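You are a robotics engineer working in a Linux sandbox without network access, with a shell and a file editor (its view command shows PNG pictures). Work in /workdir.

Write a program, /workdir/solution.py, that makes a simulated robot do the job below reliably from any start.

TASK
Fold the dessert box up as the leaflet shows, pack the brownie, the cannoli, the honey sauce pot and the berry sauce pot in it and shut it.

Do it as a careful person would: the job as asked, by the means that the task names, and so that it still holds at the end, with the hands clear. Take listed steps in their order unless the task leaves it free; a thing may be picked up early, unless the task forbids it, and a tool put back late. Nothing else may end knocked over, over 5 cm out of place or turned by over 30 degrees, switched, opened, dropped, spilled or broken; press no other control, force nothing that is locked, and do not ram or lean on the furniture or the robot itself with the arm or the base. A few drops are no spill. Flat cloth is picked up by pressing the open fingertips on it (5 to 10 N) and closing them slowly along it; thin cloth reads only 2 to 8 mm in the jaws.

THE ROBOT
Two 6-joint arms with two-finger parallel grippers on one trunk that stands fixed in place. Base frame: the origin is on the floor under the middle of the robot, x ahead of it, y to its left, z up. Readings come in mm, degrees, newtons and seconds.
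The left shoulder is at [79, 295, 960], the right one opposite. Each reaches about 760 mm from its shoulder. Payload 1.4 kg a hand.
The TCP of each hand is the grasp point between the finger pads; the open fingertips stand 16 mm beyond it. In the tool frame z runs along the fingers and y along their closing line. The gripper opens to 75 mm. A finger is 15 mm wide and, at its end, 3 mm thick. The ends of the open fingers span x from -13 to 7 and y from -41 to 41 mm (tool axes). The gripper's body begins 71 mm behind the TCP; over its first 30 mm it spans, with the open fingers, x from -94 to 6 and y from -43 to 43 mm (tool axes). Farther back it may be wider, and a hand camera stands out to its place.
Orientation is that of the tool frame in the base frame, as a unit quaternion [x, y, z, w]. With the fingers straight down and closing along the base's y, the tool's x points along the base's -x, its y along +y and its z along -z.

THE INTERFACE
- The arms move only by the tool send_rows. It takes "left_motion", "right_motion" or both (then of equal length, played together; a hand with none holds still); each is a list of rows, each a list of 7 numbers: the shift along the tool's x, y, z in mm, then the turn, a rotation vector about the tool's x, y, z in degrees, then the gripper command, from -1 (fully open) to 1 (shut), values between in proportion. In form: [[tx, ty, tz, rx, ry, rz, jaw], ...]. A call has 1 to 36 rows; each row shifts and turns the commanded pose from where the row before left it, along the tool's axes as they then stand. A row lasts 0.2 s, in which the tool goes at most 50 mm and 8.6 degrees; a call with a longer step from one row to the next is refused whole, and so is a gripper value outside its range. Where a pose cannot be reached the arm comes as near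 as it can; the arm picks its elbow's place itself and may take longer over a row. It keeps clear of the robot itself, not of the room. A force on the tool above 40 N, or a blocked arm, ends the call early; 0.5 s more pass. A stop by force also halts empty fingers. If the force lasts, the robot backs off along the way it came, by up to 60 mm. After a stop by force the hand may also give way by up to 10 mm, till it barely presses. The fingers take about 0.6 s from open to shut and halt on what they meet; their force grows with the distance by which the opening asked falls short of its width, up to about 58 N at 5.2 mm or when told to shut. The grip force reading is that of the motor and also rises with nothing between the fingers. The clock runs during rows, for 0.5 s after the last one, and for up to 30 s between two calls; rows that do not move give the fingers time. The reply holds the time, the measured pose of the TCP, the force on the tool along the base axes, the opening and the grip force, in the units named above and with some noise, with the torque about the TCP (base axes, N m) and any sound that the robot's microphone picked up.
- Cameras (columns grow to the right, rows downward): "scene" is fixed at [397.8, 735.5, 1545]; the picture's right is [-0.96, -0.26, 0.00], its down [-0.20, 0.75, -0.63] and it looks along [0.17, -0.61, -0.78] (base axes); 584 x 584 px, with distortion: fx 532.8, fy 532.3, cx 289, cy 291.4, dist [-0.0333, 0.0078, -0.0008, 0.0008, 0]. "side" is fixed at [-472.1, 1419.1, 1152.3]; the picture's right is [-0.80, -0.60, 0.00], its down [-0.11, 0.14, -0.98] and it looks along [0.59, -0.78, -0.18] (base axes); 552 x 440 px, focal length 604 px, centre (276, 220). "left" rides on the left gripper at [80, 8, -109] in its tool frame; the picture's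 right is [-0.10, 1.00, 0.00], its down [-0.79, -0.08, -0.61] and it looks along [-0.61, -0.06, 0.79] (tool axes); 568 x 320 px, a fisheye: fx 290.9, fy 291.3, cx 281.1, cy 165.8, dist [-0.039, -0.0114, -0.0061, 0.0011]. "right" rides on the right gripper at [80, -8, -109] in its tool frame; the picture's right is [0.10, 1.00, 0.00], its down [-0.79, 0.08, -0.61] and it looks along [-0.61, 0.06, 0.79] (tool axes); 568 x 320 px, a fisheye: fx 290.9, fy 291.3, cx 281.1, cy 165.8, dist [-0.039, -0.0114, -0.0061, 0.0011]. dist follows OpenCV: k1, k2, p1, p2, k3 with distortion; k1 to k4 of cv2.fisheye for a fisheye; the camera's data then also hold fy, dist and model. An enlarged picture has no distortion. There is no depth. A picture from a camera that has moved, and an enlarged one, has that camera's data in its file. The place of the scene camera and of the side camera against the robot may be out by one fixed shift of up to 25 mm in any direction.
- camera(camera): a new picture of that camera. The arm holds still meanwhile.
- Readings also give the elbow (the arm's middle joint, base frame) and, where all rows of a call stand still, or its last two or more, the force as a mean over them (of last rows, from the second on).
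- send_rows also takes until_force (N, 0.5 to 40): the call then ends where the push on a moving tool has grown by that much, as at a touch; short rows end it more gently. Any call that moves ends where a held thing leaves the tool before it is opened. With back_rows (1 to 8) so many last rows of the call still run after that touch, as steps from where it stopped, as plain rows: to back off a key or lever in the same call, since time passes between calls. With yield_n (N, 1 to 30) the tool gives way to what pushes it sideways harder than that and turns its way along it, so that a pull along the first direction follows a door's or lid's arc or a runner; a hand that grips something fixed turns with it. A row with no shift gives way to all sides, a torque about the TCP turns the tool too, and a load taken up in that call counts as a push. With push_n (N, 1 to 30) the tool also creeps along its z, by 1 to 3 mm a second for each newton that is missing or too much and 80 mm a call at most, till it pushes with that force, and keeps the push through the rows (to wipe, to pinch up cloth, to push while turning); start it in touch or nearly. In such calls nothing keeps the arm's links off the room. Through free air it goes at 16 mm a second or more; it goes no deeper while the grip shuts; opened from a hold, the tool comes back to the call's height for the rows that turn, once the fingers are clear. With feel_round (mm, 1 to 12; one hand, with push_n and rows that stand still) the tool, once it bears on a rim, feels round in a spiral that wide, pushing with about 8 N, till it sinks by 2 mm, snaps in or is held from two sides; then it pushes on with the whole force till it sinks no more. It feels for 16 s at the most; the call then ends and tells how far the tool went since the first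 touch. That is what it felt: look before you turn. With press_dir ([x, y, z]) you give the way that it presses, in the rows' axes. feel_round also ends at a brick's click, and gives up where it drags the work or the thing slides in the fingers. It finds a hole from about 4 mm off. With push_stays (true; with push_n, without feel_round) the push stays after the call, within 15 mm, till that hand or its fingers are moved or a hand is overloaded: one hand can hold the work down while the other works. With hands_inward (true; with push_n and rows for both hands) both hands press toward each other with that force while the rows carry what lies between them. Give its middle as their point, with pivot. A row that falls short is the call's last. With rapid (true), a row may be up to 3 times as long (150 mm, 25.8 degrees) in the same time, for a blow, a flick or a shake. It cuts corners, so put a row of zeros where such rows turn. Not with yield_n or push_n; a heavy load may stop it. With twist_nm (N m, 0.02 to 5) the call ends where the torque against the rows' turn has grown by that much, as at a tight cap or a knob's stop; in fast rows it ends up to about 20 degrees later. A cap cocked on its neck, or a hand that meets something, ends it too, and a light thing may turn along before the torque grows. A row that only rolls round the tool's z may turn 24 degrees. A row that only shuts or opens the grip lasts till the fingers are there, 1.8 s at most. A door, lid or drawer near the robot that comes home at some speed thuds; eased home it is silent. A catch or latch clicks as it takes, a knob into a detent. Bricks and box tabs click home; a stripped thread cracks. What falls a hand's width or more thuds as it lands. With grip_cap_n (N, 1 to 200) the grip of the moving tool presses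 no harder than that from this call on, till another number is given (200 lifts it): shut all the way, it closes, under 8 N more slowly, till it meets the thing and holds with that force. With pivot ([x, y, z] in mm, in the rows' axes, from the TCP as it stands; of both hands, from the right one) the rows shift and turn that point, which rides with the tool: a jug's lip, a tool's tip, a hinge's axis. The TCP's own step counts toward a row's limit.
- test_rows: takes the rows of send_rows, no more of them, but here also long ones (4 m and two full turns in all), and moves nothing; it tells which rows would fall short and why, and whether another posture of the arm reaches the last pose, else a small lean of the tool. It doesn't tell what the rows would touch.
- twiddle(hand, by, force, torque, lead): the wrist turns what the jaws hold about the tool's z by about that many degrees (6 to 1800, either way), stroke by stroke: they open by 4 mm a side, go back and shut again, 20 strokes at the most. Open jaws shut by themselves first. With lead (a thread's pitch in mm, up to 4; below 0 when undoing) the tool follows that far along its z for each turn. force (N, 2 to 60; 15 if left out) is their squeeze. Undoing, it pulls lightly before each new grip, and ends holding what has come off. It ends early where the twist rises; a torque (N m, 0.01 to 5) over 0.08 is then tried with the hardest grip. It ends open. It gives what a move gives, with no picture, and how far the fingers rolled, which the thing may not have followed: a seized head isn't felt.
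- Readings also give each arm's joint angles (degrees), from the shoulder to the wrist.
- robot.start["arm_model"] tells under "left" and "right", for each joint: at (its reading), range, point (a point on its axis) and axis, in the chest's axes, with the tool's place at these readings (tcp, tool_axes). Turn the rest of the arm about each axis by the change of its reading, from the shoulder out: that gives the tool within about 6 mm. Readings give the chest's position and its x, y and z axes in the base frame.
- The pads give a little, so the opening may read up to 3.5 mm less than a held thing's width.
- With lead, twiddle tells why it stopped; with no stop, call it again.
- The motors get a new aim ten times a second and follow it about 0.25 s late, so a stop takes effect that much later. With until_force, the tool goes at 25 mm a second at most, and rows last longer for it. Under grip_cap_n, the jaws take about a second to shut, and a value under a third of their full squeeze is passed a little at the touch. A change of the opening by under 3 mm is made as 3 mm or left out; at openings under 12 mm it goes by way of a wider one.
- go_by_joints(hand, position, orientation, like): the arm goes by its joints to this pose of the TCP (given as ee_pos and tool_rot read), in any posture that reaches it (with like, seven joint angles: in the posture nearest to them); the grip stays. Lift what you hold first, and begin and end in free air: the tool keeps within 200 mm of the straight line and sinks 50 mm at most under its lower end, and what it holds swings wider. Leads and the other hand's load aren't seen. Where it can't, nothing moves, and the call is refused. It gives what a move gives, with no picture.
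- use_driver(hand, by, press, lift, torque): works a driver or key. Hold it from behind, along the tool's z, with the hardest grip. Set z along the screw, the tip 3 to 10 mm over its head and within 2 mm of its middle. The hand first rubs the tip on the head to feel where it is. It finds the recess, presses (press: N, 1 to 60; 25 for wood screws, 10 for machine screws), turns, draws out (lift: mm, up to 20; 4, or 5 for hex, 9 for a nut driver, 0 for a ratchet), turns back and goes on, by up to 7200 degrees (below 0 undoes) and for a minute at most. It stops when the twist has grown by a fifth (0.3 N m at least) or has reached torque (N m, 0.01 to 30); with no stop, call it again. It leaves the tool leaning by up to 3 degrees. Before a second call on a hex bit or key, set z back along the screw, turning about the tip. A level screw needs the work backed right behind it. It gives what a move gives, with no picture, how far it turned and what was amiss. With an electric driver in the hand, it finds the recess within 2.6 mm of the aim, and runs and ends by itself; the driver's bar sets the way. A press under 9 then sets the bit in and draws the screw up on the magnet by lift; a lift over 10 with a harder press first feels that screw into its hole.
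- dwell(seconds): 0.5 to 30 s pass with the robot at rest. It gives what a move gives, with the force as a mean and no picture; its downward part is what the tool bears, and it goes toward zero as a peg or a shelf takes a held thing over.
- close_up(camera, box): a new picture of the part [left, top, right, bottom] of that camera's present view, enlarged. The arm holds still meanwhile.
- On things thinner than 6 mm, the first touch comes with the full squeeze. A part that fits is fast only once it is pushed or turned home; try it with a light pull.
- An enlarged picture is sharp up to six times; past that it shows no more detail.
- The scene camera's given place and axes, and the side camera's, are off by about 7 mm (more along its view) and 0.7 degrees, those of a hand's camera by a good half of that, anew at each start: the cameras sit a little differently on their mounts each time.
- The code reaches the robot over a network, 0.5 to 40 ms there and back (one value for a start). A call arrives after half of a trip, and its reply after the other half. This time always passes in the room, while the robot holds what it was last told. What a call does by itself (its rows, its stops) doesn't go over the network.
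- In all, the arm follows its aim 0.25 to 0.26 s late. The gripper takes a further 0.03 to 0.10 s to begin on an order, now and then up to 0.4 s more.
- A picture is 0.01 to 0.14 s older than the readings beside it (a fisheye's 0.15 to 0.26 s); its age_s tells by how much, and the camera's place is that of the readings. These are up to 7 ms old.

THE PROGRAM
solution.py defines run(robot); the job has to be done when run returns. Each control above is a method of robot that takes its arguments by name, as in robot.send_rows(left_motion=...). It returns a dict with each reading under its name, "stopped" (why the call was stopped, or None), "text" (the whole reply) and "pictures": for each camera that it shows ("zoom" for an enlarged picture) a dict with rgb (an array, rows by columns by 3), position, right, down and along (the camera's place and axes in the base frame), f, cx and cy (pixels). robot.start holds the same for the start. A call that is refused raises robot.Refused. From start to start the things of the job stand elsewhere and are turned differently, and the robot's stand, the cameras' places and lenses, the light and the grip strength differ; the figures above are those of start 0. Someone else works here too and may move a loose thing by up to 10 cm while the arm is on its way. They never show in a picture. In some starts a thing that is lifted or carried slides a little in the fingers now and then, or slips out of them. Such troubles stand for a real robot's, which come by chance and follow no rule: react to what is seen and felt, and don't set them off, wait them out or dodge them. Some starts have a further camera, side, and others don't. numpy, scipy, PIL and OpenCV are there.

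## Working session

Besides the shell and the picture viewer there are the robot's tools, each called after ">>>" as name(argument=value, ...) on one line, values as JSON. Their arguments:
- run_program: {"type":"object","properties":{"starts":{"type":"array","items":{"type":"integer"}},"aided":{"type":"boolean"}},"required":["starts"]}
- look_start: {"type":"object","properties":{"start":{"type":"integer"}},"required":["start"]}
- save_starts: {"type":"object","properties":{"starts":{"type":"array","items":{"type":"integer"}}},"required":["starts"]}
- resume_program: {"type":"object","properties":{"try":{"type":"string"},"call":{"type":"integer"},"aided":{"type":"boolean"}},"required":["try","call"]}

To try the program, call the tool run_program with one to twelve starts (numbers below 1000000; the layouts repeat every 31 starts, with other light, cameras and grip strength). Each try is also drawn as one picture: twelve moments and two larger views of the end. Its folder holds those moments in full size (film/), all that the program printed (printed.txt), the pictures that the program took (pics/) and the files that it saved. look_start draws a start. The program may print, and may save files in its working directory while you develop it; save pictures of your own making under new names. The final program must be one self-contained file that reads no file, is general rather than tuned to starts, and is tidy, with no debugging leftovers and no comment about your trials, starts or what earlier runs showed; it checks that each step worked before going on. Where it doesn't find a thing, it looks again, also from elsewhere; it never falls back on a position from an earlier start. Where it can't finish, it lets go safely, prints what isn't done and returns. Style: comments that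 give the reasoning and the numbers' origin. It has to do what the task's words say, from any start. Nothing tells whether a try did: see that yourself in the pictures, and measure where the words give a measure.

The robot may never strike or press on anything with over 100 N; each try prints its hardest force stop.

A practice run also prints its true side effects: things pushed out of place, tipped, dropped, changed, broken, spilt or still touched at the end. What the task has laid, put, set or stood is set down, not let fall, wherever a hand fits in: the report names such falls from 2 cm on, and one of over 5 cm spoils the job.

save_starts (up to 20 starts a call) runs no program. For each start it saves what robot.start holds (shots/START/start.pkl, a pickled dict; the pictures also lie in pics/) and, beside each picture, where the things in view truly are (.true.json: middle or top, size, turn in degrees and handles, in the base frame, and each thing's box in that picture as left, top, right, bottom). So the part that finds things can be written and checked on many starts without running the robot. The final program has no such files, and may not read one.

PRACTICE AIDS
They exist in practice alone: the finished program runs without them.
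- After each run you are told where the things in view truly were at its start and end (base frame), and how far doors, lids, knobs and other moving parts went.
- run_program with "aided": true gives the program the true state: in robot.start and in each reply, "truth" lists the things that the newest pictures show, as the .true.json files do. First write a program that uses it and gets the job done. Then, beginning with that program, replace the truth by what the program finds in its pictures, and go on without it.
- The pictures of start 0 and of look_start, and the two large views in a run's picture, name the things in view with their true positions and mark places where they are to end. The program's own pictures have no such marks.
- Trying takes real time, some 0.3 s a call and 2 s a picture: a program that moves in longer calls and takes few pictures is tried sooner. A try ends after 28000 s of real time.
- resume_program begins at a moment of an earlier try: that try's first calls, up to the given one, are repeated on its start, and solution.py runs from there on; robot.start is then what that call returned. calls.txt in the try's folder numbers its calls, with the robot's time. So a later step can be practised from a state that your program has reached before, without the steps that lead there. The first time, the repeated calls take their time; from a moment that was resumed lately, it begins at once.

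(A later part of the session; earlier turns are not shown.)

```bash
cd /workdir; cat dev/c1_box.py dev/c4_paths.py
```

```text
# ---------------------------------------------------------------- the box

# Box frame: origin on the table under the middle of the floor, x towards the lid, y to the left.
# All measures of the blank are taken from enlarged pictures of it.

def mirrored(half):
    return half + [(x, -y) for x, y in half[::-1]]


# Each panel: its parent, a point of its crease, the way it lies from there, its outline when flat.
PANELS = {'floor': (None, None, None, mirrored([(-64, 103), (64, 103)])),
          'front': ('floor', (-64, 0), -X, mirrored([(-129.5, 100), (-64, 100)])),
          'back': ('floor', (64, 0), X, mirrored([(64, 100), (128, 100)])),
          'lid': ('back', (128, 0), X, mirrored([(128, 92.5), (254, 92.5)])),
          'flap': ('lid', (254, 0), X, mirrored([(254, 88), (292, 88), (314.8, 65.3)]))}
for name, s in SIDES.items():
    ear = [(68, 100), (70.3, 160.8), (112.4, 160.8), (126.5, 135.6), (127.7, 100)]
    for key, parent, crease, outline in (
            ('front ear', 'front', 100, [(-x, y) for x, y in ear]), ('back ear', 'back', 100, ear),
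            ('outer', 'floor', 103, [(-66, 103), (-66, 168), (66, 168), (66, 103)]),
            ('top', name + ' outer', 168, [(-62, 168), (-62, 175), (62, 175), (62, 168)]),
            ('inner', name + ' top', 175, [(-61.4, 175), (-59.4, 239.4), (59.4, 239.4), (61.4, 175)]),
            ('wing', 'lid', 92, [(133, 92), (139.6, 111.9), (151.5, 125.7), (185.1, 148), (226.7, 148), (249, 92)])):
        PANELS[name + ' ' + key] = parent, (0, s * crease), s * Y, [(x, s * y) for x, y in outline]


def edge_points(line, step):
    """Evenly spread points along a line of corners, and the direction to the left of it at each."""
    points, normals = [], []
    for a, b in zip(np.array(line[:-1], float), np.array(line[1:], float)):
        n, t = max(1, int(np.linalg.norm(b - a) / step)), unit(b - a)
        points += [(*a + (b - a) * (i + 0.5) / n, CARD / 2) for i in range(n)]
        normals += [(-t[1], t[0], 0)] * n
    return np.array(points), np.array(normals)


EDGES = {name: edge_points(outline + outline[:1], 10) for name, (*_, outline) in PANELS.items()}


class Box:
    """The box: its place on the table and the angle of each crease (0 flat, 90 folded)."""

    def __init__(self, place, angles=None):
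        self.place = np.array(place, float)     # x, y, yaw
        self.p, self.R = np.array([*place[:2], TABLE]), rot(Z, place[2])
        self.angles = dict(angles or dict.fromkeys(PANELS, 0.0))
        self.frames = {'floor': (self.R, self.p)}

    def __call__(self, points):
        return np.asarray(points, float) @ self.R.T + self.p

    def local(self, points):
        return (np.asarray(points, float) - self.p) @ self.R

    def at(self, place):
        return Box(place, self.angles)

    def folded(self, angles):
        return Box(self.place, {**self.angles, **angles})

    def frame(self, name):
        """Turn and shift that take a point of the flat blank to its place on this panel."""
        if name not in self.frames:
            parent, crease, outward, _ = PANELS[name]
            R, t = self.frame(parent)
            crease, fold = np.array([*crease, CARD / 2]), rot(cross(outward, Z), self.angles[name])
            self.frames[name] = R @ fold, t + R @ (crease - fold @ crease)
        return self.frames[name]

    def outline(self):
        """The corners of all panels and points between them."""
        return np.vstack([self.on(name, EDGES[name][0]) for name in PANELS])

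    def on(self, name, point):
        R, t = self.frame(name)
        return np.asarray(point, float) @ R.T + t

    def pose(self, point, R, gap, finger=None, force=(0, 0, 0), jaw=None):
        """A step of a path, from the box frame: the point is that of the fingertip that lies
        towards `finger` (else the middle), which presses with `force`."""
        point, force = np.asarray(point, float), np.asarray(force, float)
        offset = np.zeros(3) if finger is None else R[:, 1] * np.sign(R[:, 1] @ finger) * gap / 2
        return (self(point - offset), self.R @ R, gap if jaw is None else jaw,
                np.r_[self.R @ force, self.R @ cross(offset, force)])

    def tip(self, arm, finger=None):
        """Where that fingertip is read to be, in the box frame."""
        p, R = arm.pose()
        side = 0 if finger is None else np.sign(R[:, 1] @ self.R @ finger)
        return self.local(p + side * R[:, 1] * arm.width / 2)

    def distance(self, points, names):
        """Distance of each point from the nearest of these panels."""
        best = np.full(len(points), np.inf)
        for name in names:
            R, t = self.frame(name)
            flat, a = (points - t) @ R, np.array(PANELS[name][3], float)
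            edge, to = np.roll(a, -1, 0) - a, flat[:, None, :2] - a
            along = np.clip((to * edge).sum(2) / (edge * edge).sum(1), 0, 1)
            beside = np.linalg.norm(to - along[..., None] * edge, axis=2).min(1)
            side = edge[:, 0] * to[..., 1] - edge[:, 1] * to[..., 0]
            beside[(side >= 0).all(1) | (side <= 0).all(1)] = 0
            best = np.minimum(best, np.hypot(beside, flat[:, 2] - CARD / 2) - CARD / 2)
        return best


# ---------------------------------------------------------------- the paths of the fingers

# A crease yields from about 14 degrees on, at 0.1 (ears) to 0.3 N m (walls, lid). Held for 5 s or
# more, it springs back to about 0.55 of the angle, so a right angle takes bending to 160.
# Most paths come in parts, between which the readings are looked at. Points and forces are in
# the box frame; an option is a choice of posture that does not change what the card feels.

class Grip:
    """A pinch on the front wall, or on the finished right wall, by which the box is held and slid."""

    def __init__(self, arm, wall, side, along, at, height=30):
        self.arm, self.wall, self.side, self.along, self.at, self.height = arm, wall, side, along, at, height

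    def pose(self, box, angle=90, press=0, lift=0):
        """With the front wall at `angle`; `lift` raises this wall, tipping the box on its far edge."""
        force = -press * Z
        if self.wall == 'front':
            W = rot(Y, angle - 90)
            R = W @ rot(X, self.along) @ astride(-X, 0, self.side)
            p = np.array([-64, self.at, CARD / 2]) + W @ (self.height * Z)
            return box.pose(p + [128 - np.sqrt(128 ** 2 - lift ** 2), 0, lift], R, 0, None, force)
        # The moment moves the centre of pressure 60 mm in, or the left side would stand free.
        W, foot = rot(X, lift / 8), np.array([0, -104, 0])
        p = foot + W @ (np.array([self.at, -100, self.height]) - foot)
        R = W @ rot(Y, -self.along) @ astride(-Y, 0, -1)
        return box(p), box.R @ R, 0, np.r_[box.R @ force, box.R @ (-60 * press * X)]

    def approach(self, box):
        """Above the wall, astride it, and shut. A wall that leans out is taken more upright than it
        stands, so that the lower finger scoops it up."""
        angle = box.angles['front'] if self.wall == 'front' else 90
        shut = self.pose(box, min(90, angle + 24))
        p = self.pose(box, min(90, angle + 8))[0] if angle < 70 else self.pose(box, min(90, angle))[0]
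        around = p, shut[1], 50 if angle < 70 else 38, NO_FORCE
        return [drawn_back(around, 65), around, shut]

    def locate(self, box):
        """The box where the hand says that it is."""
        p, R = self.arm.pose()
        normal = box.R[:, 0 if self.wall == 'front' else 1]
        felt = R[:, 1] * np.sign(R[:, 1] @ normal)
        yaw = box.place[2] + (azimuth(felt) - azimuth(normal) + 180) % 360 - 180
        if self.wall == 'front':
            box = box.folded({'front': 90 - np.degrees(np.arcsin(felt[2]))})
        shift = p - self.pose(box.at((0, 0, yaw)), box.angles['front'])[0]
        return box.at((*shift[:2], yaw))


def grips(arm, wall):
    """Pinches that lean the hand away from the other one; the front wall's middle has a notch."""
    if wall == 'right':
        return [(abs(a - 35) / 10 + abs(x + 20) / 20, Grip(arm, wall, -1, a, x, 33))
                for a in (25, 35, 45) for x in (-15, -25, -35)]
    return [(abs(a - 25) / 10 + abs(y - 35) / 10, Grip(arm, wall, k, -arm.side * a, arm.side * y, 33))
            for k in (1, -1) for a in (0, 15, 25, 35, -15) for y in (35, 50, 65)]


def stroke(box, out, option, thumb, angle, gap, press=0, jaw=None):
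    """One finger, the thumb, stands by a crease, and the other beyond the flat panel's edge. As the
    hand rolls about the thumb by `angle`, that finger takes the edge up with it."""
    return box.pose(thumb, astride(out, -angle, *option), gap, -out, -press * Z, jaw)


def stroke_path(box, out, thumb, top, option):
    at = partial(stroke, box, out, option)
    return [at(thumb + 45 * Z, -3, 75), at(thumb, -3, 75, 20), at(thumb, top, 60, 20)]


def swing_parts(box, option):
    """Pinch the raised tuck flap and swing it up and over: lid and back wall follow as one plate."""
    def at(plate, flap, force=0, gap=0, shift=0):
        p = np.array([64 + shift, 40, CARD / 2]) + rot(-Y, plate) @ (189.5 * X) + rot(-Y, flap) @ (22 * X)
        return box.pose(p, astride(X, 90 - flap, *option), gap, None, rot(-Y, plate) @ (force * Z))
    now = box.angles['back']
    around = at(now, np.interp(now, [0, 20, 95], [90, 100, 148]), gap=66, shift=8)
    up = [at(a, np.interp(a, [0, 20, 95], [90, 100, 148]), 1.6) for a in (10, 20, 35, 50, 65, 80, 95) if a > now]
    return [[drawn_back(around, 60)], [around], [at(now, np.interp(now, [0, 20, 95], [90, 100, 148]))], up,
            [at(80, 140, 1), at(65, 128), at(52, 116)]]


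def over_parts(box, option):
    """The leading finger of the open hand pushes that plate upright by its top, then slides down to
    the back wall and bends it over. The wall trails the finger's goal or leads it by the play of the joints."""
    side, along, tilt = option
    R, hinge, now = rot(X, along) @ astride(X, tilt, side), np.array([64, 40, CARD / 2]), box.angles['back']

    def at(angle, radius, force=0, out=0, up=0):
        return box.pose(hinge + rot(-Y, angle) @ [radius, 0, -4 - out] + up * Z, R, 75, -X, rot(-Y, angle) @ (force * Z))

    def top(angle, force=0, out=0, up=-22):
        return box.pose(hinge + rot(-Y, angle) @ (190 * X) + [9 + out, 0, up], R, 75, -X, -force * X)
    start = min(now + 4, 88)
    return [[top(start, 0, 27, 70)], [top(start, 0, 27, -15)],
            [top(a, 1.5) for a in (60, 75, 90) if a > start] + [at(100, 150, 2), at(106, 100, 3)],
            [at(112, 56, 5)], [at(126, 54, 6)], [at(140, 54, 7)], [at(155, 54, 9)], [at(155, 54, 9)],
            [at(135, 54, 4), at(110, 54, 1), at(95, 54, 0, 15), at(90, 60, 0, 35, 70)]]


def hold_path(box, option):
    """Press the card on the table with the shut fingers; partly along them, as the wrist is weak across them."""
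    point, towards, tilt, roll = option
    point, R = np.array([*point, CARD]), leaning(towards, tilt, roll)
    return [box.pose(point + 45 * Z, R, 0), box.pose(point, R, 0, None, 18 * unit(0.4 * R[:, 2] - 0.6 * Z))]


def ear_parts(box, arm, wall, option):
    """The shut fingers push an ear in, to 135 degrees: it comes to rest at about 82."""
    side, end, ear = arm.side, 1 if wall == 'back' else -1, '%s %s ear' % (arm.name, wall)
    first, last, tilt, roll, last_roll = option

    def at(angle, force, out=0):
        bent, t = box.folded({ear: angle, wall: min(box.angles[wall], 90)} if angle > 0 else {ear: angle}), np.clip(angle / 110, 0, 1)
        p = box.local(bent.on(ear, [end * 90, side * (136 if angle > 30 else 143), -5 - out]))
        R = leaning(side * (first + t * (last - first)), tilt, side * (roll + t * (last_roll - roll)))
        return box.pose(p, R, 0, None, box.R.T @ bent.frame(ear)[0] @ (force * Z))
    now = min(box.angles[ear], 0)
    return [[drawn_back(at(now, 0, 20), 55)], [at(now, 0, 20), at(now, 0)],
            [at(25, 2), at(55, 2.5), at(85, 2.5), at(110, 2.5), at(135, 3)], [at(100, 1), at(70, 0), at(60, 0, 25)]]


def sweep_parts(box, arm, option):
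    """The shut fingers go under the side flap, lift it by its end and bend it over the ears. They
    follow the curve that the three creases take by themselves, or the flap would slide off them."""
    out, side = arm.side * Y, arm.side

    def at(z, y):
        return box.pose([-15, side * y, z], astride(out, 50, *option), 0)

    def on(outer, inner, tilt, radius=57, force=2.0):
        """On the inner wall; both angles are from the table."""
        W, V = rot(cross(out, Z), outer), rot(cross(out, Z), inner)
        p = np.array([-15, side * 103, CARD / 2]) + W @ (65 * out) + V @ (radius * out - 4 * Z)
        return box.pose(p, astride(out, tilt, *option), 0, None, V @ (force * Z))
    return [[at(30, 275)], [at(13, 262), at(11, 226)], [on(12, 17, 50, force=1)], [on(30, 36, 50, force=1.3)],
            [on(52, 58, 50, force=1), on(72, 83, 50, force=1.5)], [on(90, 112, 50), on(90, 135, 48, 54)],
            [on(90, 165, 42, 52, 2.5)], [on(90, 197, 36, 50, 3)],
            [on(88, 160, 42, 52, 1), on(70, 125, 46, 54, 0), at(125, 160), at(150, 200)]]


def roll_parts(box, arm, option):
    """The leading finger of the open hand rolls the inner wall over the ears and down, while the
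    trailing one keeps the outer wall upright; then the jaws shut on the double wall."""
    out, side, (along, first_along, x) = arm.side * Y, arm.side, option
    outer, top, inner = (box.angles[arm.name + ' ' + part] for part in ('outer', 'top', 'inner'))

    def on(outer, inner, tilt, gap=75, force=0.0, off=0, up=0):
        W, V = rot(cross(out, Z), outer), rot(cross(out, Z), inner)
        p = np.array([x, side * 103, CARD / 2 + up]) + W @ (65 * out) + V @ (52 * out - (6 + off) * Z)
        R = rot(Y, -np.interp(tilt, [0, 40], [along, first_along])) @ astride(out, tilt, side)
        return box.pose(p, R, gap, -out, V @ (force * Z))

    def at(z, tilt, gap, inward, down, t=1.0, jaw=None):
        """By the trailing finger. The hand lies flatter as it sinks, to bring its palm over the fold."""
        R = rot(Y, -along - t * (42 - along)) @ astride(out, tilt, side)
        return box.pose([x + t * (36 - x), side * 105, z], R, gap, out, [0, -side * inward, -down], jaw)
    now = outer + top + inner
    return [[on(outer, now, 40, off=22, up=30)], [on(outer, now, 40, off=12)],
            [on(max(68, outer), min(now + 28, 150), 40, force=1.5), on(86, 160, 38, force=2)], [on(90, 184, 24, 70, 2.5)],
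            [at(55, 3, 58, 6, 2, 0), at(48, 0, 56, 6, 5, 0.2), at(42, -2, 52, 6, 6, 0.4), at(33, -3, 46, 6, 5, 0.7),
             at(22, -4, 38, 5, 3), at(16, -4, 32, 4, 1)],
            [at(15, -4, 20, 2, -1), at(15, -1, 9, 1, -3, jaw=0)]]


def palm(box, arm, y, force, tilt, gap, up=0):
    """With the fingers astride the double wall at y, the edge of the hand's body presses on its top."""
    R = rot(Y, -48) @ astride(arm.side * Y, tilt, arm.side)
    edge, force = R @ [6, 0, -87], force * unit(0.45 * R[:, 2] - 0.55 * Z)
    tips = np.array([40, arm.side * y - 0.5 * edge[1], 69 + up - edge[2]])
    return box(tips), box.R @ R, gap, np.r_[box.R @ force, box.R @ cross(edge, force)]


def lean_parts(box, option):
    """The shut fingers push the lid back to 32 degrees; it rests at about 18."""
    def at(lid, force=0.0, off=0):
        p = box.local(box.folded({'lid': lid, 'back': 90}).on('lid', [128 + 70, 66, CARD + 3 + off]))
        return box.pose(p, leaning(*option), 0, None, rot(-Y, lid) @ (force * X))
    return [[drawn_back(at(0, 0, 25), 50)], [at(0, 0, 15)], [at(0), at(-16, 3.5)], [at(-30, 4)], [at(-32, 4)],
            [at(-18, 1), at(-8, 0, 15), drawn_back(at(0, 0, 25), 50)]]


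def wing_parts(box, arm, option):
    """The far finger brings a wing round to the front, and the jaws pinch it flat on the lid: it
    comes to rest at about 102. The lid gives forward by 12 degrees on the way, and is held
    forward in the pinch, which takes out its backward lean."""
    side, name, (tilt, aside) = arm.side, arm.name + ' wing', option

    def at(wing, lid, gap, force=0.0, off=0, depth=42, height=58, turned=0.0, back=91, jaw=None):
        bent = box.folded({name: wing, 'lid': lid, 'back': back})
        p = box.local(bent.on(name, [128 + height, side * (92 + depth), -off]))
        R = rot(Z, -side * turned * aside) @ rot(X, -side * tilt) @ astride(-X, 0, -side)
        return box.pose(p, R, gap, -X, force * (box.R.T @ bent.frame(name)[0] @ Z), jaw)
    now, lid = min(box.angles[name], 0), box.angles['lid']
    rest, held = 0.75 * lid, np.clip(-lid, 0, 12)
    behind = at(now, lid, 50, off=32, turned=1, back=box.angles['back'] - 3)
    return [[drawn_back(behind, 60)], [behind], [at(now, lid, 50, 1, 8, turned=1), at(20, rest + 11, 50, 2.2, 6, turned=1)],
            [at(45, rest + 13, 50, 3.5, 4, turned=1)], [at(70, rest + 8, 54, 4.5, 3, turned=0.5), at(95, rest, 54, 5, 2)],
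            [at(115, rest - 2, 44, 5, 1, 38, 55), at(135, rest - 2, 32, 3, 0, 33, 52)],
            [at(155, rest, 20, 1, 0, 27, 48), at(178, rest, 6, 0, 0, 24, 46, jaw=0)],
            [at(178, held, 6, -0.4 * held, 0, 24, 46, jaw=0)],
            [at(150, 0, 45, 0, 0, 27, 46), at(120, 0, 65, 0, 0, 30, 46), at(100, 0, 70, 0, 8, 34, 46),
             at(95, 0, 70, 0, 55, 34, 46)]]


def on_flap(box, lid, flap, depth, off):
    """A point before the tuck flap's outer face, `depth` from its crease, in the box frame."""
    return box.local(box.folded({'lid': lid, 'flap': flap, 'back': 90}).on('flap', [254 + depth, 0, -off]))


def lower_parts(box, towards):
    """A fingertip at the root of the tuck flap brings the lid down to 68 degrees; it rests at 38.
    It pushes mostly towards the lid's hinge, which keeps it from sliding and the box in place."""
    def at(lid, flap, off=0, inward=0.0, onward=0.0):
        return box.pose(on_flap(box, lid, flap, 15, 4 + off), leaning(towards, 40), 0, None,
                        rot(-Y, lid + 8) @ [-onward, 0, -inward])
    lid, flap = box.angles['lid'], box.angles['flap']
    way = [(14, 74, 0, 4, 1.5), (26, 74, 0, 4, 2), (38, 74, 0, 4, 2), (50, 72, 0, 3.5, 2), (60, 72, 0, 3, 2), (68, 72, 0, 3, 2)]
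    return [[at(lid, flap, 40)], [at(lid, flap, 14)],
            [at(lid, flap), at(lid + 3, 70, 0, 3, 0.5)] + [at(*v) for v in way if v[0] > lid + 3],
            [at(60, 68, 0, 2, 1), at(48, 68, 0, 1, 0.5), at(42, 68, 8), at(35, 68, 30)]]


def back_stop(box, option, off=0, force=0.0, up=0):
    """The shut fingers stand behind the back wall, touching it at its middle."""
    R, balls = leaning(*option), hand_balls(0, -1)
    centres = np.array([65.4, 0, 42]) + balls[:, :3] @ R.T
    behind_wall = (centres[:, 2] - balls[:, 3] / 2 < 66) & (centres[:, 1] > -104)
    depth = np.where(behind_wall, 65.4 + balls[:, 3] - centres[:, 0], -99)
    first = depth.argmax()
    return box.pose([65.4 + depth[first] + off, -centres[first, 1] - 5, 42 + up], R, 0, None, -force * X)


def shut_parts(box, option):
    """The near pad folds the tuck flap under to 115 degrees, leads it in behind the front wall,
    and the far fingertip presses the lid home."""
    def hand(tilt):
        return rot(-Y, tilt) @ rot(X, option[1]) @ astride(-X, 0, option[0])

    def at(lid, flap, inward=0.0, onward=0.0, off=0, tilt=30):
        return box.pose(on_flap(box, lid, flap, 40, off), hand(tilt), 55, -X, rot(-Y, lid + 17) @ [-onward, 0, -inward])

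    def top(lid, force, up=0, tilt=12):
        return box.pose(np.array([64, 0, 65.4 + up]) + rot(-Y, lid) @ [3, 0, 75], hand(tilt), 75, X, -force * Z)
    lid, flap = box.angles['lid'], box.angles['flap']
    return [[at(lid, flap, off=55)], [at(lid, flap, off=16)], [at(lid, flap), at(lid, 80, 2.5)], [at(lid + 2, 98, 5)],
            [at(lid + 4, 115, 8)], [at(lid + 6, 115, 8, 0.5)], [at(56, 115, 8, 1)], [at(63, 115, 8, 1.5)],
            [at(69, 112, 7.5, 2, tilt=27)], [top(70, 3, tilt=17), top(72, 3)], [top(82, 6), top(90, 14)],
            [top(90, 0), top(90, 0, 60)]]


# ---------------------------------------------------------------- the things to pack

# Length, width and height, the squeeze (soft food dents from 7 N), and the place in the box. The
# two rows keep clear of where the wings and the tuck flap come down.
Ware = namedtuple('Ware', 'length width height squeeze slot')
WARES = {'brownie': Ware(50, 46, 20, 4, (30, 36)), 'cannoli': Ware(86, 27, 22, 4, (32, -36)),
         'honey sauce pot': Ware(44, 44, 21, 6, (-29, 35)), 'berry sauce pot': Ware(44, 44, 21, 6, (-29, -35))}


def clasp(foot, heading, tilt, lean, gap):
    """The fingers on both sides of a thing, their tips 5 to 8 mm above what it stands on. They
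    are tilted towards `heading`, across which they close, and lean to the left of it."""
    R = rot(Z, heading) @ rot(X, lean) @ leaning(0, tilt)
    return foot + (11.5 if lean else 13) * Z + 6.5 * R[:, 2], R, gap, NO_FORCE


def pack_path(box, name, tilt, gap):
    """In over the front wall and down to the thing's place. The hand's body is 100 mm deep, so it
    is tilted to stay off the lid. The cannoli comes down midway between the brownie and the wall."""
    x, y = WARES[name].slot
    if name == 'cannoli':
        way = [(0, y - 5, 74), (22, y - 5, 34), (x, y - 5, 9), (x, y, 0)]
        return [clasp(box(np.add(p, CARD * Z)), box.place[2] + 90, tilt, -20, gap) for p in way]
    way = ([(-5, 74, 36), (20, 34, 36), (x, 9, 36), (x, 0, 36)] if x > 0 else
           [(x + 4, 74, 26), (x + 2, 40, 21), (x, 9, 17), (x, 0, 17)])
    return [clasp(box([x, y, CARD + z]), box.place[2], tilt, 0, gap) for x, z, tilt in way]
```

```bash
cd /workdir; cat dev/c6_job.py
```

```text
# ---------------------------------------------------------------- the job

# Where the arms reach the box best (x, y, yaw), from scanning their joints' room over the table.
# The search for a place begins there.
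FOR_BACK = 385, 146, 50
FOR_FLAP = {'right': (420, 175, -16), 'left': (410, 90, 10)}
FOR_ROLL = {'right': (410, 130, 5), 'left': (410, 90, 10)}
FOR_PACKING = 415, 70, 15
FOR_SHUTTING = 435, 110, -20
UPPER = ['lid', 'flap', 'left wing', 'right wing']


class Job(Looker):

    def __init__(self, robot):
        super().__init__(robot)
        self.locked, self.packed, self.wares = set(), set(), {}

    # ------------------------------------------------------------ trying, and trying again

    def until(self, done, attempt, creases, tries=4):
        """Make attempts till `done` holds; after each, look at the creases that it may have changed."""
        for _ in range(tries):
            if done():
                return
            try:
                attempt()
            except Failed as why:
                print('trying again:', why)
                self.free_hands()
            self.sense(creases)
        if not done():
            raise Failed('it did not take in %d tries' % tries)

    def folds(self, crease, least):
        return lambda: self.box.angles[crease] >= least

    def expect(self, angles):
        self.box = self.box.folded(angles)

    def free_hands(self):
        """Draw back each hand that does not hold the box."""
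        if self.grip and self.grip.arm.width < 1:
            self.grip = None
        for arm in self.arms:
            near = resting(arm).to_box(self.box) < 20 or arm.pose()[0][2] < TABLE + 60
            if near and not (self.grip and self.grip.arm is arm):
                arm.load = arm.load[:0]
                try:
                    self.let_go(arm, min(75, arm.width + 20) if arm.width > 1 else 0)
                except Failed as why:
                    print('drawing back:', why)

    def best(self, plan):
        if plan.score < -25:
            raise Failed('no posture keeps clear')
        return plan.option

    def beside(self, arm):
        return resting(self.other(arm))

    # ------------------------------------------------------------ holding and sliding the box

    def take(self, grip):
        arm, (above, around, shut) = grip.arm, grip.approach(self.box)
        self.park(self.other(arm))
        self.travel(arm, above)
        self.move({arm: [around]}, 120)
        self.move({arm: [shut]}, 60, wait=3, grip_cap_n=200)
        if not (1 < arm.width < 7 if grip.wall == 'front' else 6 < arm.width < 15):
            raise Failed('the pinch on the %s wall is %.0f mm wide' % (grip.wall, arm.width))
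        self.grip = grip
        self.move({arm: [grip.pose(self.box, min(90, self.box.angles['front'] + 24), 3), grip.pose(self.box, 90, 4)]}, 100)
        self.expect({'front': 90})

    def release(self):
        """Let go of the box. A front wall that will spring back is first eased part of the way."""
        grip, self.grip, loose = self.grip, None, not self.locked
        if grip:
            def path(angle):
                return [grip.pose(self.box, angle, 3), drawn_back(grip.pose(self.box, angle), 50)]
            eased = loose and grip.height > 10 and self.choose(grip.arm, [(0, 65), (6, 78), (12, 90)], path).option
            self.move({grip.arm: path(eased)[:1] if eased else [grip.pose(self.box)]}, 100)
            self.let_go(grip.arm, 50 if loose else 38)
            self.expect({'front': 46 if loose else 90})
            self.sense(['front'])

    def carry(self, way):
        grip = self.grip
        self.park(self.other(grip.arm))
        self.move({grip.arm: [grip.pose(box, 90, 1) for box in way]}, 100, wait=1, grip_cap_n=200)
        self.box = way[-1].folded({'front': 90})

    def plan_fetch(self, options, way):
        """The best of these grips of one hand for sliding the box along a way."""
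        def path(grip):
            return ((grip.approach(self.box) if grip is not self.grip else []) + [grip.pose(box) for box in way[::2]]
                    + [drawn_back(grip.pose(way[-1]), 50)])
        return self.choose(options[0][1].arm, options, path)

    def bring(self, place):
        """Slide the box to a place with whichever hand can, and let go. A wrist turns only so far,
        so a long way may take several grips."""
        for _ in range(4):
            if np.abs(place - self.box.place).max() < 1:
                break
            whole = self.route(place)

            def best_leg(choices):
                plans = [(self.plan_fetch(options, way), way) for way in (whole, whole[:7], whole[:5], whole[:3]) for options in choices]
                return max(plans, key=lambda pair: min(pair[0].score, 5) + pair[0].score / 10 + 3 * len(pair[1]))
            plan, way = best_leg([[(0, self.grip)]]) if self.grip else (None, None)
            if not plan or plan.score < -20:
                self.release()
                plan, way = best_leg([grips(arm, 'front') for arm in self.arms])
                self.take(self.best(plan))
            self.carry(way)
            self.release()
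            if way is whole:
                break
        self.release()

    def arrange(self, liked, work, holder=None, wall='front', angle=90):
        """Get the box to a place where `work(box, beside)` finds a good plan. There it is pressed
        on the table by the holder's pinch, or left to stand."""
        kept = self.grip if self.grip and (self.grip.arm, self.grip.wall) == (holder, wall) else None

        def rate(box):
            def held(grip):
                return [grip.pose(box, 90, 20)] + ([] if kept else [grip.approach(box)[1], grip.pose(box, lift=55)])
            if kept:
                hold = self.choose(holder, [(0, kept)], held)
                return min(hold.score, work(box, hold.sweep).score) if hold.score > -30 else hold.score, kept
            plan = work(box, None)
            if not holder or plan.score < -30:
                return plan.score, None
            hold = self.choose(holder, grips(holder, wall), held, plan.sweep, box, UPPER)
            return min(plan.score, hold.score), hold.option
        place, grip = self.site(np.array(liked), rate)
        if not holder:
            return self.bring(place)
        if not kept:
            self.release()
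            if self.plan_fetch([(0, grip)], self.route(place)).score < 0:
                self.bring(place)
            self.take(grip)
        far = np.abs(place - self.box.place).max() > 1
        if far:
            self.carry(self.route(place))
        if far or not kept or abs(self.box.angles['front'] - angle) > 5 or not holder.force.any():
            self.move({holder: [grip.pose(self.box, angle, 19)]}, 60, wait=1)
            self.sense()

    # ------------------------------------------------------------ front wall and back wall

    def plan_stroke(self, arm, box, out, thumbs, top):
        options = [(i + abs(along) / 5, (np.array(thumb), (side, along)))
                   for i, thumb in enumerate(thumbs) for side in (1, -1) for along in (0, -10, 10, -20, 20)]
        return self.choose(arm, options, lambda o: stroke_path(box, out, o[0], top, o[1]))

    def curl(self, arm, out, option, top, squeezes, closed):
        """Raise a panel that lies flat, stroke by stroke: squeeze its edge, roll the hand, open and
        roll back. The squeeze begins light, so that the card does not buckle or slide."""
        box, (thumb, posture) = self.box, option
        at = partial(stroke, box, out, posture)
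        self.travel(arm, at(thumb + 45 * Z, -3, 75))
        aim = thumb.copy()
        for height in (14, 4):
            self.move({arm: [at(aim + height * Z, -3, 75)]}, 70)
            aim[:2] -= 0.8 * (box.tip(arm, -out) - thumb)[:2]
        self.move({arm: [at(aim, -3, 75, 4), at(aim, -3, 75, 21)]}, 40)
        thumb = np.array([*box.tip(arm, -out)[:2], CARD])
        for count, squeeze in enumerate(squeezes):
            self.move({arm: [at(thumb, -3, arm.width - 5, 21, 0)]}, 60, wait=4, grip_cap_n=squeeze)
            if arm.width < closed and count == 0:
                raise Failed('the finger has missed the edge of the card')
            if arm.width > closed:
                self.move({arm: [at(thumb, top, arm.width, 21, 0)]}, 65, wait=2)
            if arm.width < closed or count + 1 == len(squeezes):
                return partial(at, thumb)
            self.move({arm: [at(thumb, top, arm.width, 21, 75), at(thumb, -3, min(75, arm.width + 12), 21, 75)]}, 85)

    def raise_front(self):
        """Curl the front wall up till the jaws pinch it; it stays at about 46 degrees."""
        thumbs = [(-60, y, CARD) for y in (55, 35, -40)]
        plans = {arm: self.plan_stroke(arm, self.box, -X, thumbs, 38) for arm in self.arms}
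        arm = max(self.arms, key=lambda arm: plans[arm].score + 3 * arm.side)
        thumb, (side, along) = option = self.best(plans[arm])
        self.curl(arm, -X, option, 38, (10, 14, 20, 20, 20, 24, 24), 10)
        if not 1 < arm.width < 10:
            raise Failed('the front wall has not come up')
        self.grip = Grip(arm, 'front', side, -along, thumb[1], 4)
        self.box = self.grip.locate(self.box).folded({'front': 90})
        self.move({arm: [self.grip.pose(self.box, 90, 6)]}, 60, wait=2, grip_cap_n=40)

    def plan_flap(self, box):
        return self.plan_stroke(self.left, box, X, [(248, 40, CARD), (248, 10, CARD)], 48)

    def plan_back(self, box):
        """Plans of the left hand for swinging and bending the back wall, and of the right for holding."""
        swing = self.choose(self.left, [(abs(a) / 10, (k, a)) for k in (1, -1) for a in (0, -10, 10, -20, 20)],
                            lambda o: sum(swing_parts(box, o), [])[1::2])
        over = self.choose(self.left, [(abs(a) / 10 + abs(t - 10) / 10, (k, a, t))
                                       for k in (1, -1) for a in (0, -10, 10, -20, 20) for t in (10, 0, 20)],
                           lambda o: ends(over_parts(box.folded({'back': 45}), o))[:-1])
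        work = together(swing, over)
        if work.score < -30:
            return work, work
        towards = azimuth(box([20, -190, 0]) - self.right.points[0]) - box.place[2]
        options = [(1.5 * i + tilt / 20 + abs(aside) / 35, (point, towards + aside, tilt, roll))
                   for i, point in enumerate([(20, -190), (20, -215), (45, -205), (-15, -185)])
                   for tilt, aside in [*product((15, 28), (0, -35, 35)), (40, 0), (50, 0)] for roll in (0, -45, 45, -90, 90)]
        return work, self.choose(self.right, options, partial(hold_path, box), work.sweep,
                                 box.folded({'back': 130, 'flap': 65}), UPPER + ['back', 'right back ear'])

    def arrange_for_back(self):
        def work(box, _):
            plans = [self.plan_flap(box)] if box.angles['flap'] < 50 else []
            if not plans or plans[0].score > -30:
                plans += self.plan_back(box)
            return min(plans, key=lambda plan: plan.score)
        self.arrange(FOR_BACK, work)

    def raise_flap(self):
        """The back wall has no free edge to take it by, so the tuck flap is creased now, as a handle."""
        self.arrange_for_back()
        arm = self.left
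        at = self.curl(arm, X, self.best(self.plan_flap(self.box)), 48, (7, 9, 14, 14), 22)
        self.dwell(3)
        self.move({arm: [at(48, arm.width, 21, 60), at(20, 60, 12), at(10, 60)]}, 100)
        p, R = arm.true(arm.goal)[:2]
        self.move({arm: [(p + 85 * Z, R, 70)]}, 150)
        self.expect({'flap': 66})

    def raise_back(self):
        """The right hand holds the blank down by its side flap; the left bends the back wall to 160."""
        self.arrange_for_back()
        left, right, box = *self.arms, self.box
        work, hold = self.plan_back(box)
        (swing, over), (above, press) = self.best(work), hold_path(box, self.best(hold))
        self.travel(right, above)
        self.move({right: [(press[0] + 14 * Z, press[1], 0)]}, 120)
        p = press[0] - 0.8 * (right.pose()[0] - press[0]) * [1, 1, 0]      # make up for what the soft joints missed
        self.move({right: [(p, press[1], 0), (p, *press[1:])]}, 50)
        if box.angles['back'] < 30:
            above, around, pinch, up, down = swing_parts(box, swing)
            self.travel(left, above[0])
            self.move({left: around}, 100)
            self.move({left: pinch}, 60, wait=3, grip_cap_n=200)
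            if not 1 < left.width < 7:
                raise Failed('the pinch has missed the tuck flap')
            self.move({left: up}, 150)
            self.dwell(3)
            self.move({left: down}, 170)
            self.let_go(left, 60, 75)
            self.expect({'back': 44, 'flap': 62})
            self.sense(['back', 'flap'])
        parts = over_parts(self.box, over)
        self.travel(left, parts[0][0])
        self.move({left: parts[1] + parts[2]}, 150)
        self.push(left, parts[3:8], 120, 18)
        self.dwell(7)
        self.move({left: parts[8]}, 150)
        self.let_go(right, 0, 60)
        self.expect({'back': 97, 'left back ear': -39, 'right back ear': -39})

    # ------------------------------------------------------------ the side walls

    def holder(self, arm):
        """The hand and the wall that hold the box while this arm works on its own side."""
        return self.other(arm), 'front' if arm is self.right else 'right'

    def plan_ear(self, arm, wall, box, beside):
        options = ([(abs(roll + 30) / 30 + abs(tilt - 30) / 5 + abs(last + 80) / 10, (-65, last, tilt, roll, roll + more))
                    for roll in (0, 30, -30, 60) for more in (30, 0) for tilt in (25, 35) for last in (-80, -60)]
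                   if wall == 'front' else [(0, (first, -20, 50, *rolls)) for first in (-80, -100) for rolls in ((90, 30), (90, 60), (60, 60))])
        box = box.folded({'front': 85})
        return self.choose(arm, options, lambda o: sum(ear_parts(box, arm, wall, o)[:3], []), beside, box, UPPER + ['back'])

    def plan_sweep(self, arm, box, beside):
        options = [(abs(abs(a) - 10) / 10, (k, a)) for k in (1, -1) for a in (0, 10, -10, 20, -20, 30, -30)]

        def path(option):
            parts = sweep_parts(box, arm, option)
            return [parts[1][0]] + ends(parts)[:-1]
        return self.choose(arm, options, path, beside, box.folded({'back': 88}), UPPER)

    def arrange_for_flap(self, arm, angle):
        def work(box, beside):
            plans = [self.plan_sweep(arm, box, beside)]
            for wall in ('back', 'front'):
                if plans[-1].score > -30 and box.angles['%s %s ear' % (arm.name, wall)] < 60:
                    plans.append(self.plan_ear(arm, wall, box, beside))
            return together(*plans)
        self.arrange(FOR_FLAP[arm.name], work, *self.holder(arm), angle)

    def fold_ear(self, arm, wall):
        """A loose front wall is held at 85 meanwhile: upright, its ear would wedge on the side flap."""
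        self.arrange_for_flap(arm, 90 if self.locked else 85)
        above, behind, push, away = ear_parts(self.box, arm, wall, self.best(self.plan_ear(arm, wall, self.box, self.beside(arm))))
        self.travel(arm, above[0])
        self.move({arm: behind}, 150)
        self.move({arm: push}, 100)
        self.dwell(5)
        self.move({arm: away}, 200)
        self.expect({'%s %s ear' % (arm.name, wall): 85})

    def lift_side(self, arm):
        """The holder tips the box, so that a fingertip gets under the side flap."""
        self.arrange_for_flap(arm, 91 if self.locked else 87)
        grip, box = self.grip, self.box
        parts = sweep_parts(box, arm, self.best(self.plan_sweep(arm, box, self.beside(arm))))
        self.travel(arm, parts[0][0])
        self.move({grip.arm: [grip.pose(box, 91, lift=lift) for lift in (0, 25, 55)]}, 80)
        self.move({arm: parts[1]}, 100)
        self.move({grip.arm: [grip.pose(box, 91, lift=25), grip.pose(box, 91, 2), grip.pose(box, 91, 19)], arm: parts[2]}, 70, wait=1)
        self.box = grip.locate(box)
        parts = sweep_parts(self.box, arm, self.best(self.plan_sweep(arm, box, self.beside(arm))))
        self.move({arm: parts[3]}, 100)
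        self.push(arm, parts[4:8], 120, 10)
        self.dwell(3)
        self.move({arm: parts[8]}, 170)
        self.expect({arm.name + ' outer': 48, arm.name + ' top': 52, arm.name + ' inner': 6})

    def plan_roll(self, arm, box, beside):
        options = [(abs(a - 35) / 8 + abs(t - 30) / 10 + abs(x) / 10, (a, t, x)) for a in (35, 45) for t in (20, 30, 40) for x in (0, -10)]
        return self.choose(arm, options, lambda o: ends(roll_parts(box, arm, o)) + [palm(box, arm, 95, 24, -6, 9)],
                           beside, box.folded({'back': 90}), UPPER)

    def roll_side(self, arm):
        """Roll the inner wall down and press on the fold: its two tabs click home at about 25 N."""
        self.arrange(FOR_ROLL[arm.name], partial(self.plan_roll, arm), *self.holder(arm), 90 if self.locked else 94)
        box, name, self.clicks = self.box, arm.name, 0
        parts = roll_parts(box, arm, self.best(self.plan_roll(arm, box, self.beside(arm))))
        self.travel(arm, parts[0][0])
        self.move({arm: parts[1]}, 120, grip_cap_n=200)
        self.push(arm, parts[2:4], 120, 12)
        self.move({arm: parts[4]}, 50)
        for _ in range(4):      # the tabs scrape over the floor; lifting a little between squeezes frees them
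            self.move({arm: parts[5]}, 60, wait=3)
            if arm.width < 11.5:
                break
        p, R = arm.pose()
        on = partial(palm, box, arm, arm.side * box.local(p + R @ [6, 0, -45])[1])
        try:
            for path in ([on(4, -3, 0), on(24, -4, 0)], [on(24, -5, 34)], [on(32, -7, 34)]):
                if self.clicks < 2:
                    self.move({arm: path}, 45, wait=3, grip_cap_n=10)
            p, R = on(0, 0, 34)[:2]
            self.move({arm: [on(0, 0, 34, 5), (p - 85 * R[:, 2] + 15 * Z, R, 34)]}, 150)
        finally:
            if self.clicks >= 2:
                self.locked.add(name)
                self.expect({name + ' ' + part: 90 for part in ('outer', 'top', 'inner', 'front ear', 'back ear')})

    def fold_side(self, arm):
        name = arm.name
        ears, flap = [name + ' front ear', name + ' back ear'], [name + ' outer', name + ' top', name + ' inner']

        def attempt():
            for ear, wall in zip(ears, ('front', 'back')):
                self.until(self.folds(ear, 60), partial(self.fold_ear, arm, wall), [ear, 'back'])
            self.until(lambda: sum(self.box.angles[crease] for crease in flap) > 75, partial(self.lift_side, arm), flap)
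            self.roll_side(arm)
        self.until(lambda: name in self.locked, attempt, flap)

    # ------------------------------------------------------------ packing

    def plan_lean(self, box, beside):
        options = [(abs(towards + 55) / 10 + abs(tilt - 65) / 10, (towards, tilt, roll))
                   for towards in (-55, -45, -65) for tilt in (65, 55, 75) for roll in (0, 30, -30)]
        return self.choose(self.left, options, lambda o: ends(lean_parts(box, o)), beside, box.folded({'lid': -32}), ['left top', 'left wing', 'flap'])

    def lean_lid(self):
        """The tuck flap hangs over the box, in the way of the wrist; so the lid is leant back for packing."""
        arm = self.left
        self.arrange(FOR_ROLL['left'], self.plan_lean, *self.holder(arm))
        parts = lean_parts(self.box, self.best(self.plan_lean(self.box, self.beside(arm))))
        self.travel(arm, parts[0][0])
        self.move({arm: parts[1]}, 120)
        self.push(arm, parts[2:5], 80, 8)
        self.dwell(5)
        self.move({arm: parts[5]}, 120)
        self.expect({'lid': -18})

    def plan_packing(self, box, _):
        plans = []
        for name in WARES.keys() - self.packed:
            plans += [self.choose(self.right, [(0, 15)], lambda tilt: pack_path(box, name, tilt, WARES[name].width + 10), None, box, UPPER),
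                      self.plan_pick(name, *self.wares[name], box)]
        return min(plans, key=lambda plan: plan.score)

    def plan_pick(self, name, foot, yaw, box):
        """Tilted much as the thing will be set down. The cannoli's long side and a side of the
        brownie lie along `heading`."""
        arm, away = self.right, azimuth(foot - self.right.points[0])
        if name == 'cannoli':
            options = [(abs(lean + 16) / 5 + abs(tilt - 12) / 10, (heading, tilt, lean))
                       for heading in (yaw, yaw + 180) for lean in (-8, -16, -24, -30) for tilt in (0, 12, 24)]
        elif name == 'brownie':
            options = [(abs(tilt - 32) / 4, (yaw + 90 * k, tilt, 0)) for k in range(4) for tilt in (24, 32, 40)]
        else:
            options = [(abs(tilt - 17) / 4 + abs(aside) / 30, (away + aside, tilt, 0))
                       for aside in (0, -30, 30, -60, 60, -90, 90) for tilt in (7, 17, 27, 35)]
        return self.choose(arm, options, lambda o: [clasp(foot + up * Z, *o, 70) for up in (75, 0)], None, box, things=False)

    def pack(self, name):
        arm, ware = self.right, WARES[name]
        if not self.packed or self.grip:
            self.wares = {name: self.find(name) for name in WARES.keys() - self.packed}
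            self.arrange(FOR_PACKING, self.plan_packing)
        gap, (foot, yaw) = 46 if name == 'cannoli' else 70, self.find(name)
        self.park(self.left)
        for _ in range(4):      # till the thing is seen, from close by, where the hand has come for it
            option, before = self.best(self.plan_pick(name, foot, yaw, self.box)), (foot, yaw)
            self.travel(arm, clasp(foot + 75 * Z, *option, gap))
            foot, yaw = self.find(name, arm)
            if np.linalg.norm(foot - before[0]) < 15:
                break
        turned = (yaw - before[1] + 45) % 90 - 45 if 'pot' not in name else 0
        at = lambda up, gap: clasp(foot + up * Z, option[0] + turned, *option[1:], gap)
        self.move({arm: [at(45, gap), at(24, gap)]}, 120)
        self.settle(arm)
        self.move({arm: [at(4, gap)]}, 60)
        self.settle(arm)
        self.move({arm: [at(0, gap)]}, 30)
        self.move({arm: [at(0, 0)]}, wait=9, grip_cap_n=ware.squeeze)
        width = arm.width
        if not ware.width - 9 < width < ware.width + 9:
            raise Failed('the jaws are %.0f mm wide on the %s' % (width, name))
        arm.load = np.array([(x * (ware.length - ware.width) / 2, 0, -6, ware.width / 2) for x in (-1, 0, 1)])
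        self.move({arm: [at(80, 0)]}, 100)
        above, *way, low, down = pack_path(self.box, name, option[1], 0)
        self.travel(arm, above)
        self.settle(arm)
        self.move({arm: way}, 80)
        self.settle(arm)
        self.move({arm: [low]}, 50)
        self.settle(arm)
        self.move({arm: [down, (down[0] - 2 * Z, *down[1:])]}, 25, wait=1)
        if arm.width < width - 6:
            raise Failed('the %s has slipped out' % name)
        arm.load = arm.load[:0]
        self.packed.add(name)
        self.move({arm: [(down[0] + up * Z, down[1], width + 11) for up in (-1.5, -1, -0.5, 0)]}, 25, wait=1)
        self.move({arm: [(p, R, width + 11) for p, R, *_ in [(down[0] + 25 * Z, down[1]), *way, above]]}, 90)

    # ------------------------------------------------------------ the lid

    def plan_wing(self, arm, box, beside):
        options = [(abs(tilt - 70) / 8 + abs(aside) / 8, (tilt, aside)) for tilt in (70, 62, 78) for aside in (15, 0, -15)]
        return self.choose(arm, options, lambda o: ends(wing_parts(box, arm, o)), beside, box, ['flap'])

    def fold_wing(self, arm):
        self.arrange(FOR_ROLL['left'] if arm is self.left else FOR_SHUTTING, partial(self.plan_wing, arm), *self.holder(arm))
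        parts = wing_parts(self.box, arm, self.best(self.plan_wing(arm, self.box, self.beside(arm))))
        self.travel(arm, parts[0][0])
        self.move({arm: parts[1]}, 120)
        self.settle(arm, 3)
        self.push(arm, parts[2:6], 100, 10)
        self.move({arm: parts[6]}, 80, wait=3, grip_cap_n=200)
        self.move({arm: parts[7]}, 60)
        self.dwell(6)
        self.move({arm: parts[8]}, 120)
        self.expect({arm.name + ' wing': 102, 'lid': 0})

    def plan_lower(self, box):
        return self.choose(self.left, [(abs(a + 30) / 10, a) for a in (-15, -30, -45)], lambda a: ends(lower_parts(box, a)))

    def plan_shut(self, box):
        """Plans of the left hand for the flap, and of the right for backing the box."""
        work = self.choose(self.left, [(abs(a + 20) / 10, (k, a)) for k in (1, -1) for a in (-15, -30)], lambda o: ends(shut_parts(box, o)))
        if work.score < -30:
            return work, work
        options = [(abs(towards - 105) / 15 + abs(tilt - 45) / 15 + abs(roll + 45) / 45, (towards, tilt, roll))
                   for towards in (90, 75, 105) for tilt in (30, 45, 60) for roll in (0, 45, -45)]
        return work, self.choose(self.right, options, lambda o: [back_stop(box, o, 25, up=38), back_stop(box, o, 15), back_stop(box, o, 0, 5)],
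                                 Sweep(self.left, work.sweep.steps[1:10]), box, ['lid', 'right wing', 'right outer'])

    def arrange_for_lid(self):
        def work(box, _):
            plans = [self.plan_lower(box)] if box.angles['lid'] < 28 else []
            return min(plans + list(self.plan_shut(box.folded({'lid': max(38, box.angles['lid'])}))), key=lambda plan: plan.score)
        self.arrange(FOR_SHUTTING, work)

    def lower_lid(self):
        self.arrange_for_lid()
        arm = self.left
        above, over, down, away = lower_parts(self.box, self.best(self.plan_lower(self.box)))
        self.park(self.right)
        self.travel(arm, above[0])
        self.move({arm: over}, 100)
        self.settle(arm, 3)
        self.move({arm: down}, 60)
        self.dwell(4)
        self.move({arm: away}, 80)
        self.expect({'lid': 38, 'flap': 68})

    def shut_lid(self):
        left, right, box = *self.arms, self.box
        work, stop = self.plan_shut(box)
        parts, behind = shut_parts(box, self.best(work)), partial(back_stop, box, self.best(stop))
        self.travel(right, behind(25, up=38))
        self.move({right: [behind(15)]}, 100)
        self.settle(right, 3)
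        self.move({right: [behind(4)]}, 50)
        self.travel(left, parts[0][0])
        self.move({left: parts[1]}, 100)
        self.settle(left)
        onward, extra = box.R @ rot(-Y, 62) @ X, np.zeros(6)
        for part, force in zip(parts[2:9], (0.5, 2.5, 5, 5, 5, 5, 5)):
            self.move({left: [(*step[:3], step[3] + extra) for step in part], right: [behind(0, force)]}, 50, wait=1)
            extra[:3] += 0.6 * onward * (left.missing() @ onward)
        self.move({left: parts[9], right: [behind(), behind(12)]}, 50)
        self.move({left: parts[10]}, 50)
        self.dwell(5)
        self.move({left: parts[11]}, 80)
        self.move({right: [behind(25, up=38)]}, 100)
        self.expect({'lid': 90, 'flap': 90, 'left wing': 92, 'right wing': 92})

    # ------------------------------------------------------------ all of it

    def steps(self):
        """What is to be done, in order: each as its name and a function."""
        def step(done, attempt, *creases):
            return partial(self.until, done, attempt, creases)
        yield 'finding the blank', step(lambda: self.table, self.look_round)
        yield 'the front wall', step(self.folds('front', 38), self.raise_front, 'front')
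        yield 'the tuck flap', step(self.folds('flap', 52), self.raise_flap, 'flap')
        yield 'the back wall', step(self.folds('back', 87), self.raise_back, 'back', 'lid', 'left back ear', 'right back ear')
        for arm in self.arms[::-1]:
            yield 'the %s wall' % arm.name, partial(self.fold_side, arm)
        yield 'leaning the lid back', step(lambda: self.box.angles['lid'] < -10, self.lean_lid, 'lid')
        for name in WARES:
            yield 'packing the ' + name, step(partial(self.packed.__contains__, name), partial(self.pack, name))
        for arm in self.arms:
            yield 'the %s wing' % arm.name, step(self.folds(arm.name + ' wing', 94), partial(self.fold_wing, arm), arm.name + ' wing', 'lid')
        yield 'lowering the lid', step(self.folds('lid', 28), self.lower_lid, 'lid', 'flap')
        yield 'shutting the lid', step(self.folds('lid', 85), self.shut_lid, 'lid', 'flap')

    def finish(self):
        """Let go of everything and take the hands away."""
        for action in (self.release, self.free_hands, partial(self.park, self.left), partial(self.park, self.right)):
            try:
                action()
            except (Failed, self.robot.Refused) as why:
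                print('taking the hands away:', why)


def run(robot):
    job = Job(robot)
    steps = list(job.steps())
    for i, (name, step) in enumerate(steps):
        try:
            step()
        except (Failed, robot.Refused) as why:
            print('Stopped (%s). Not done: %s.' % (why, ', '.join(name for name, _ in steps[i:])))
            break
    else:
        print('The box is folded, packed and shut.')
    job.finish()
```

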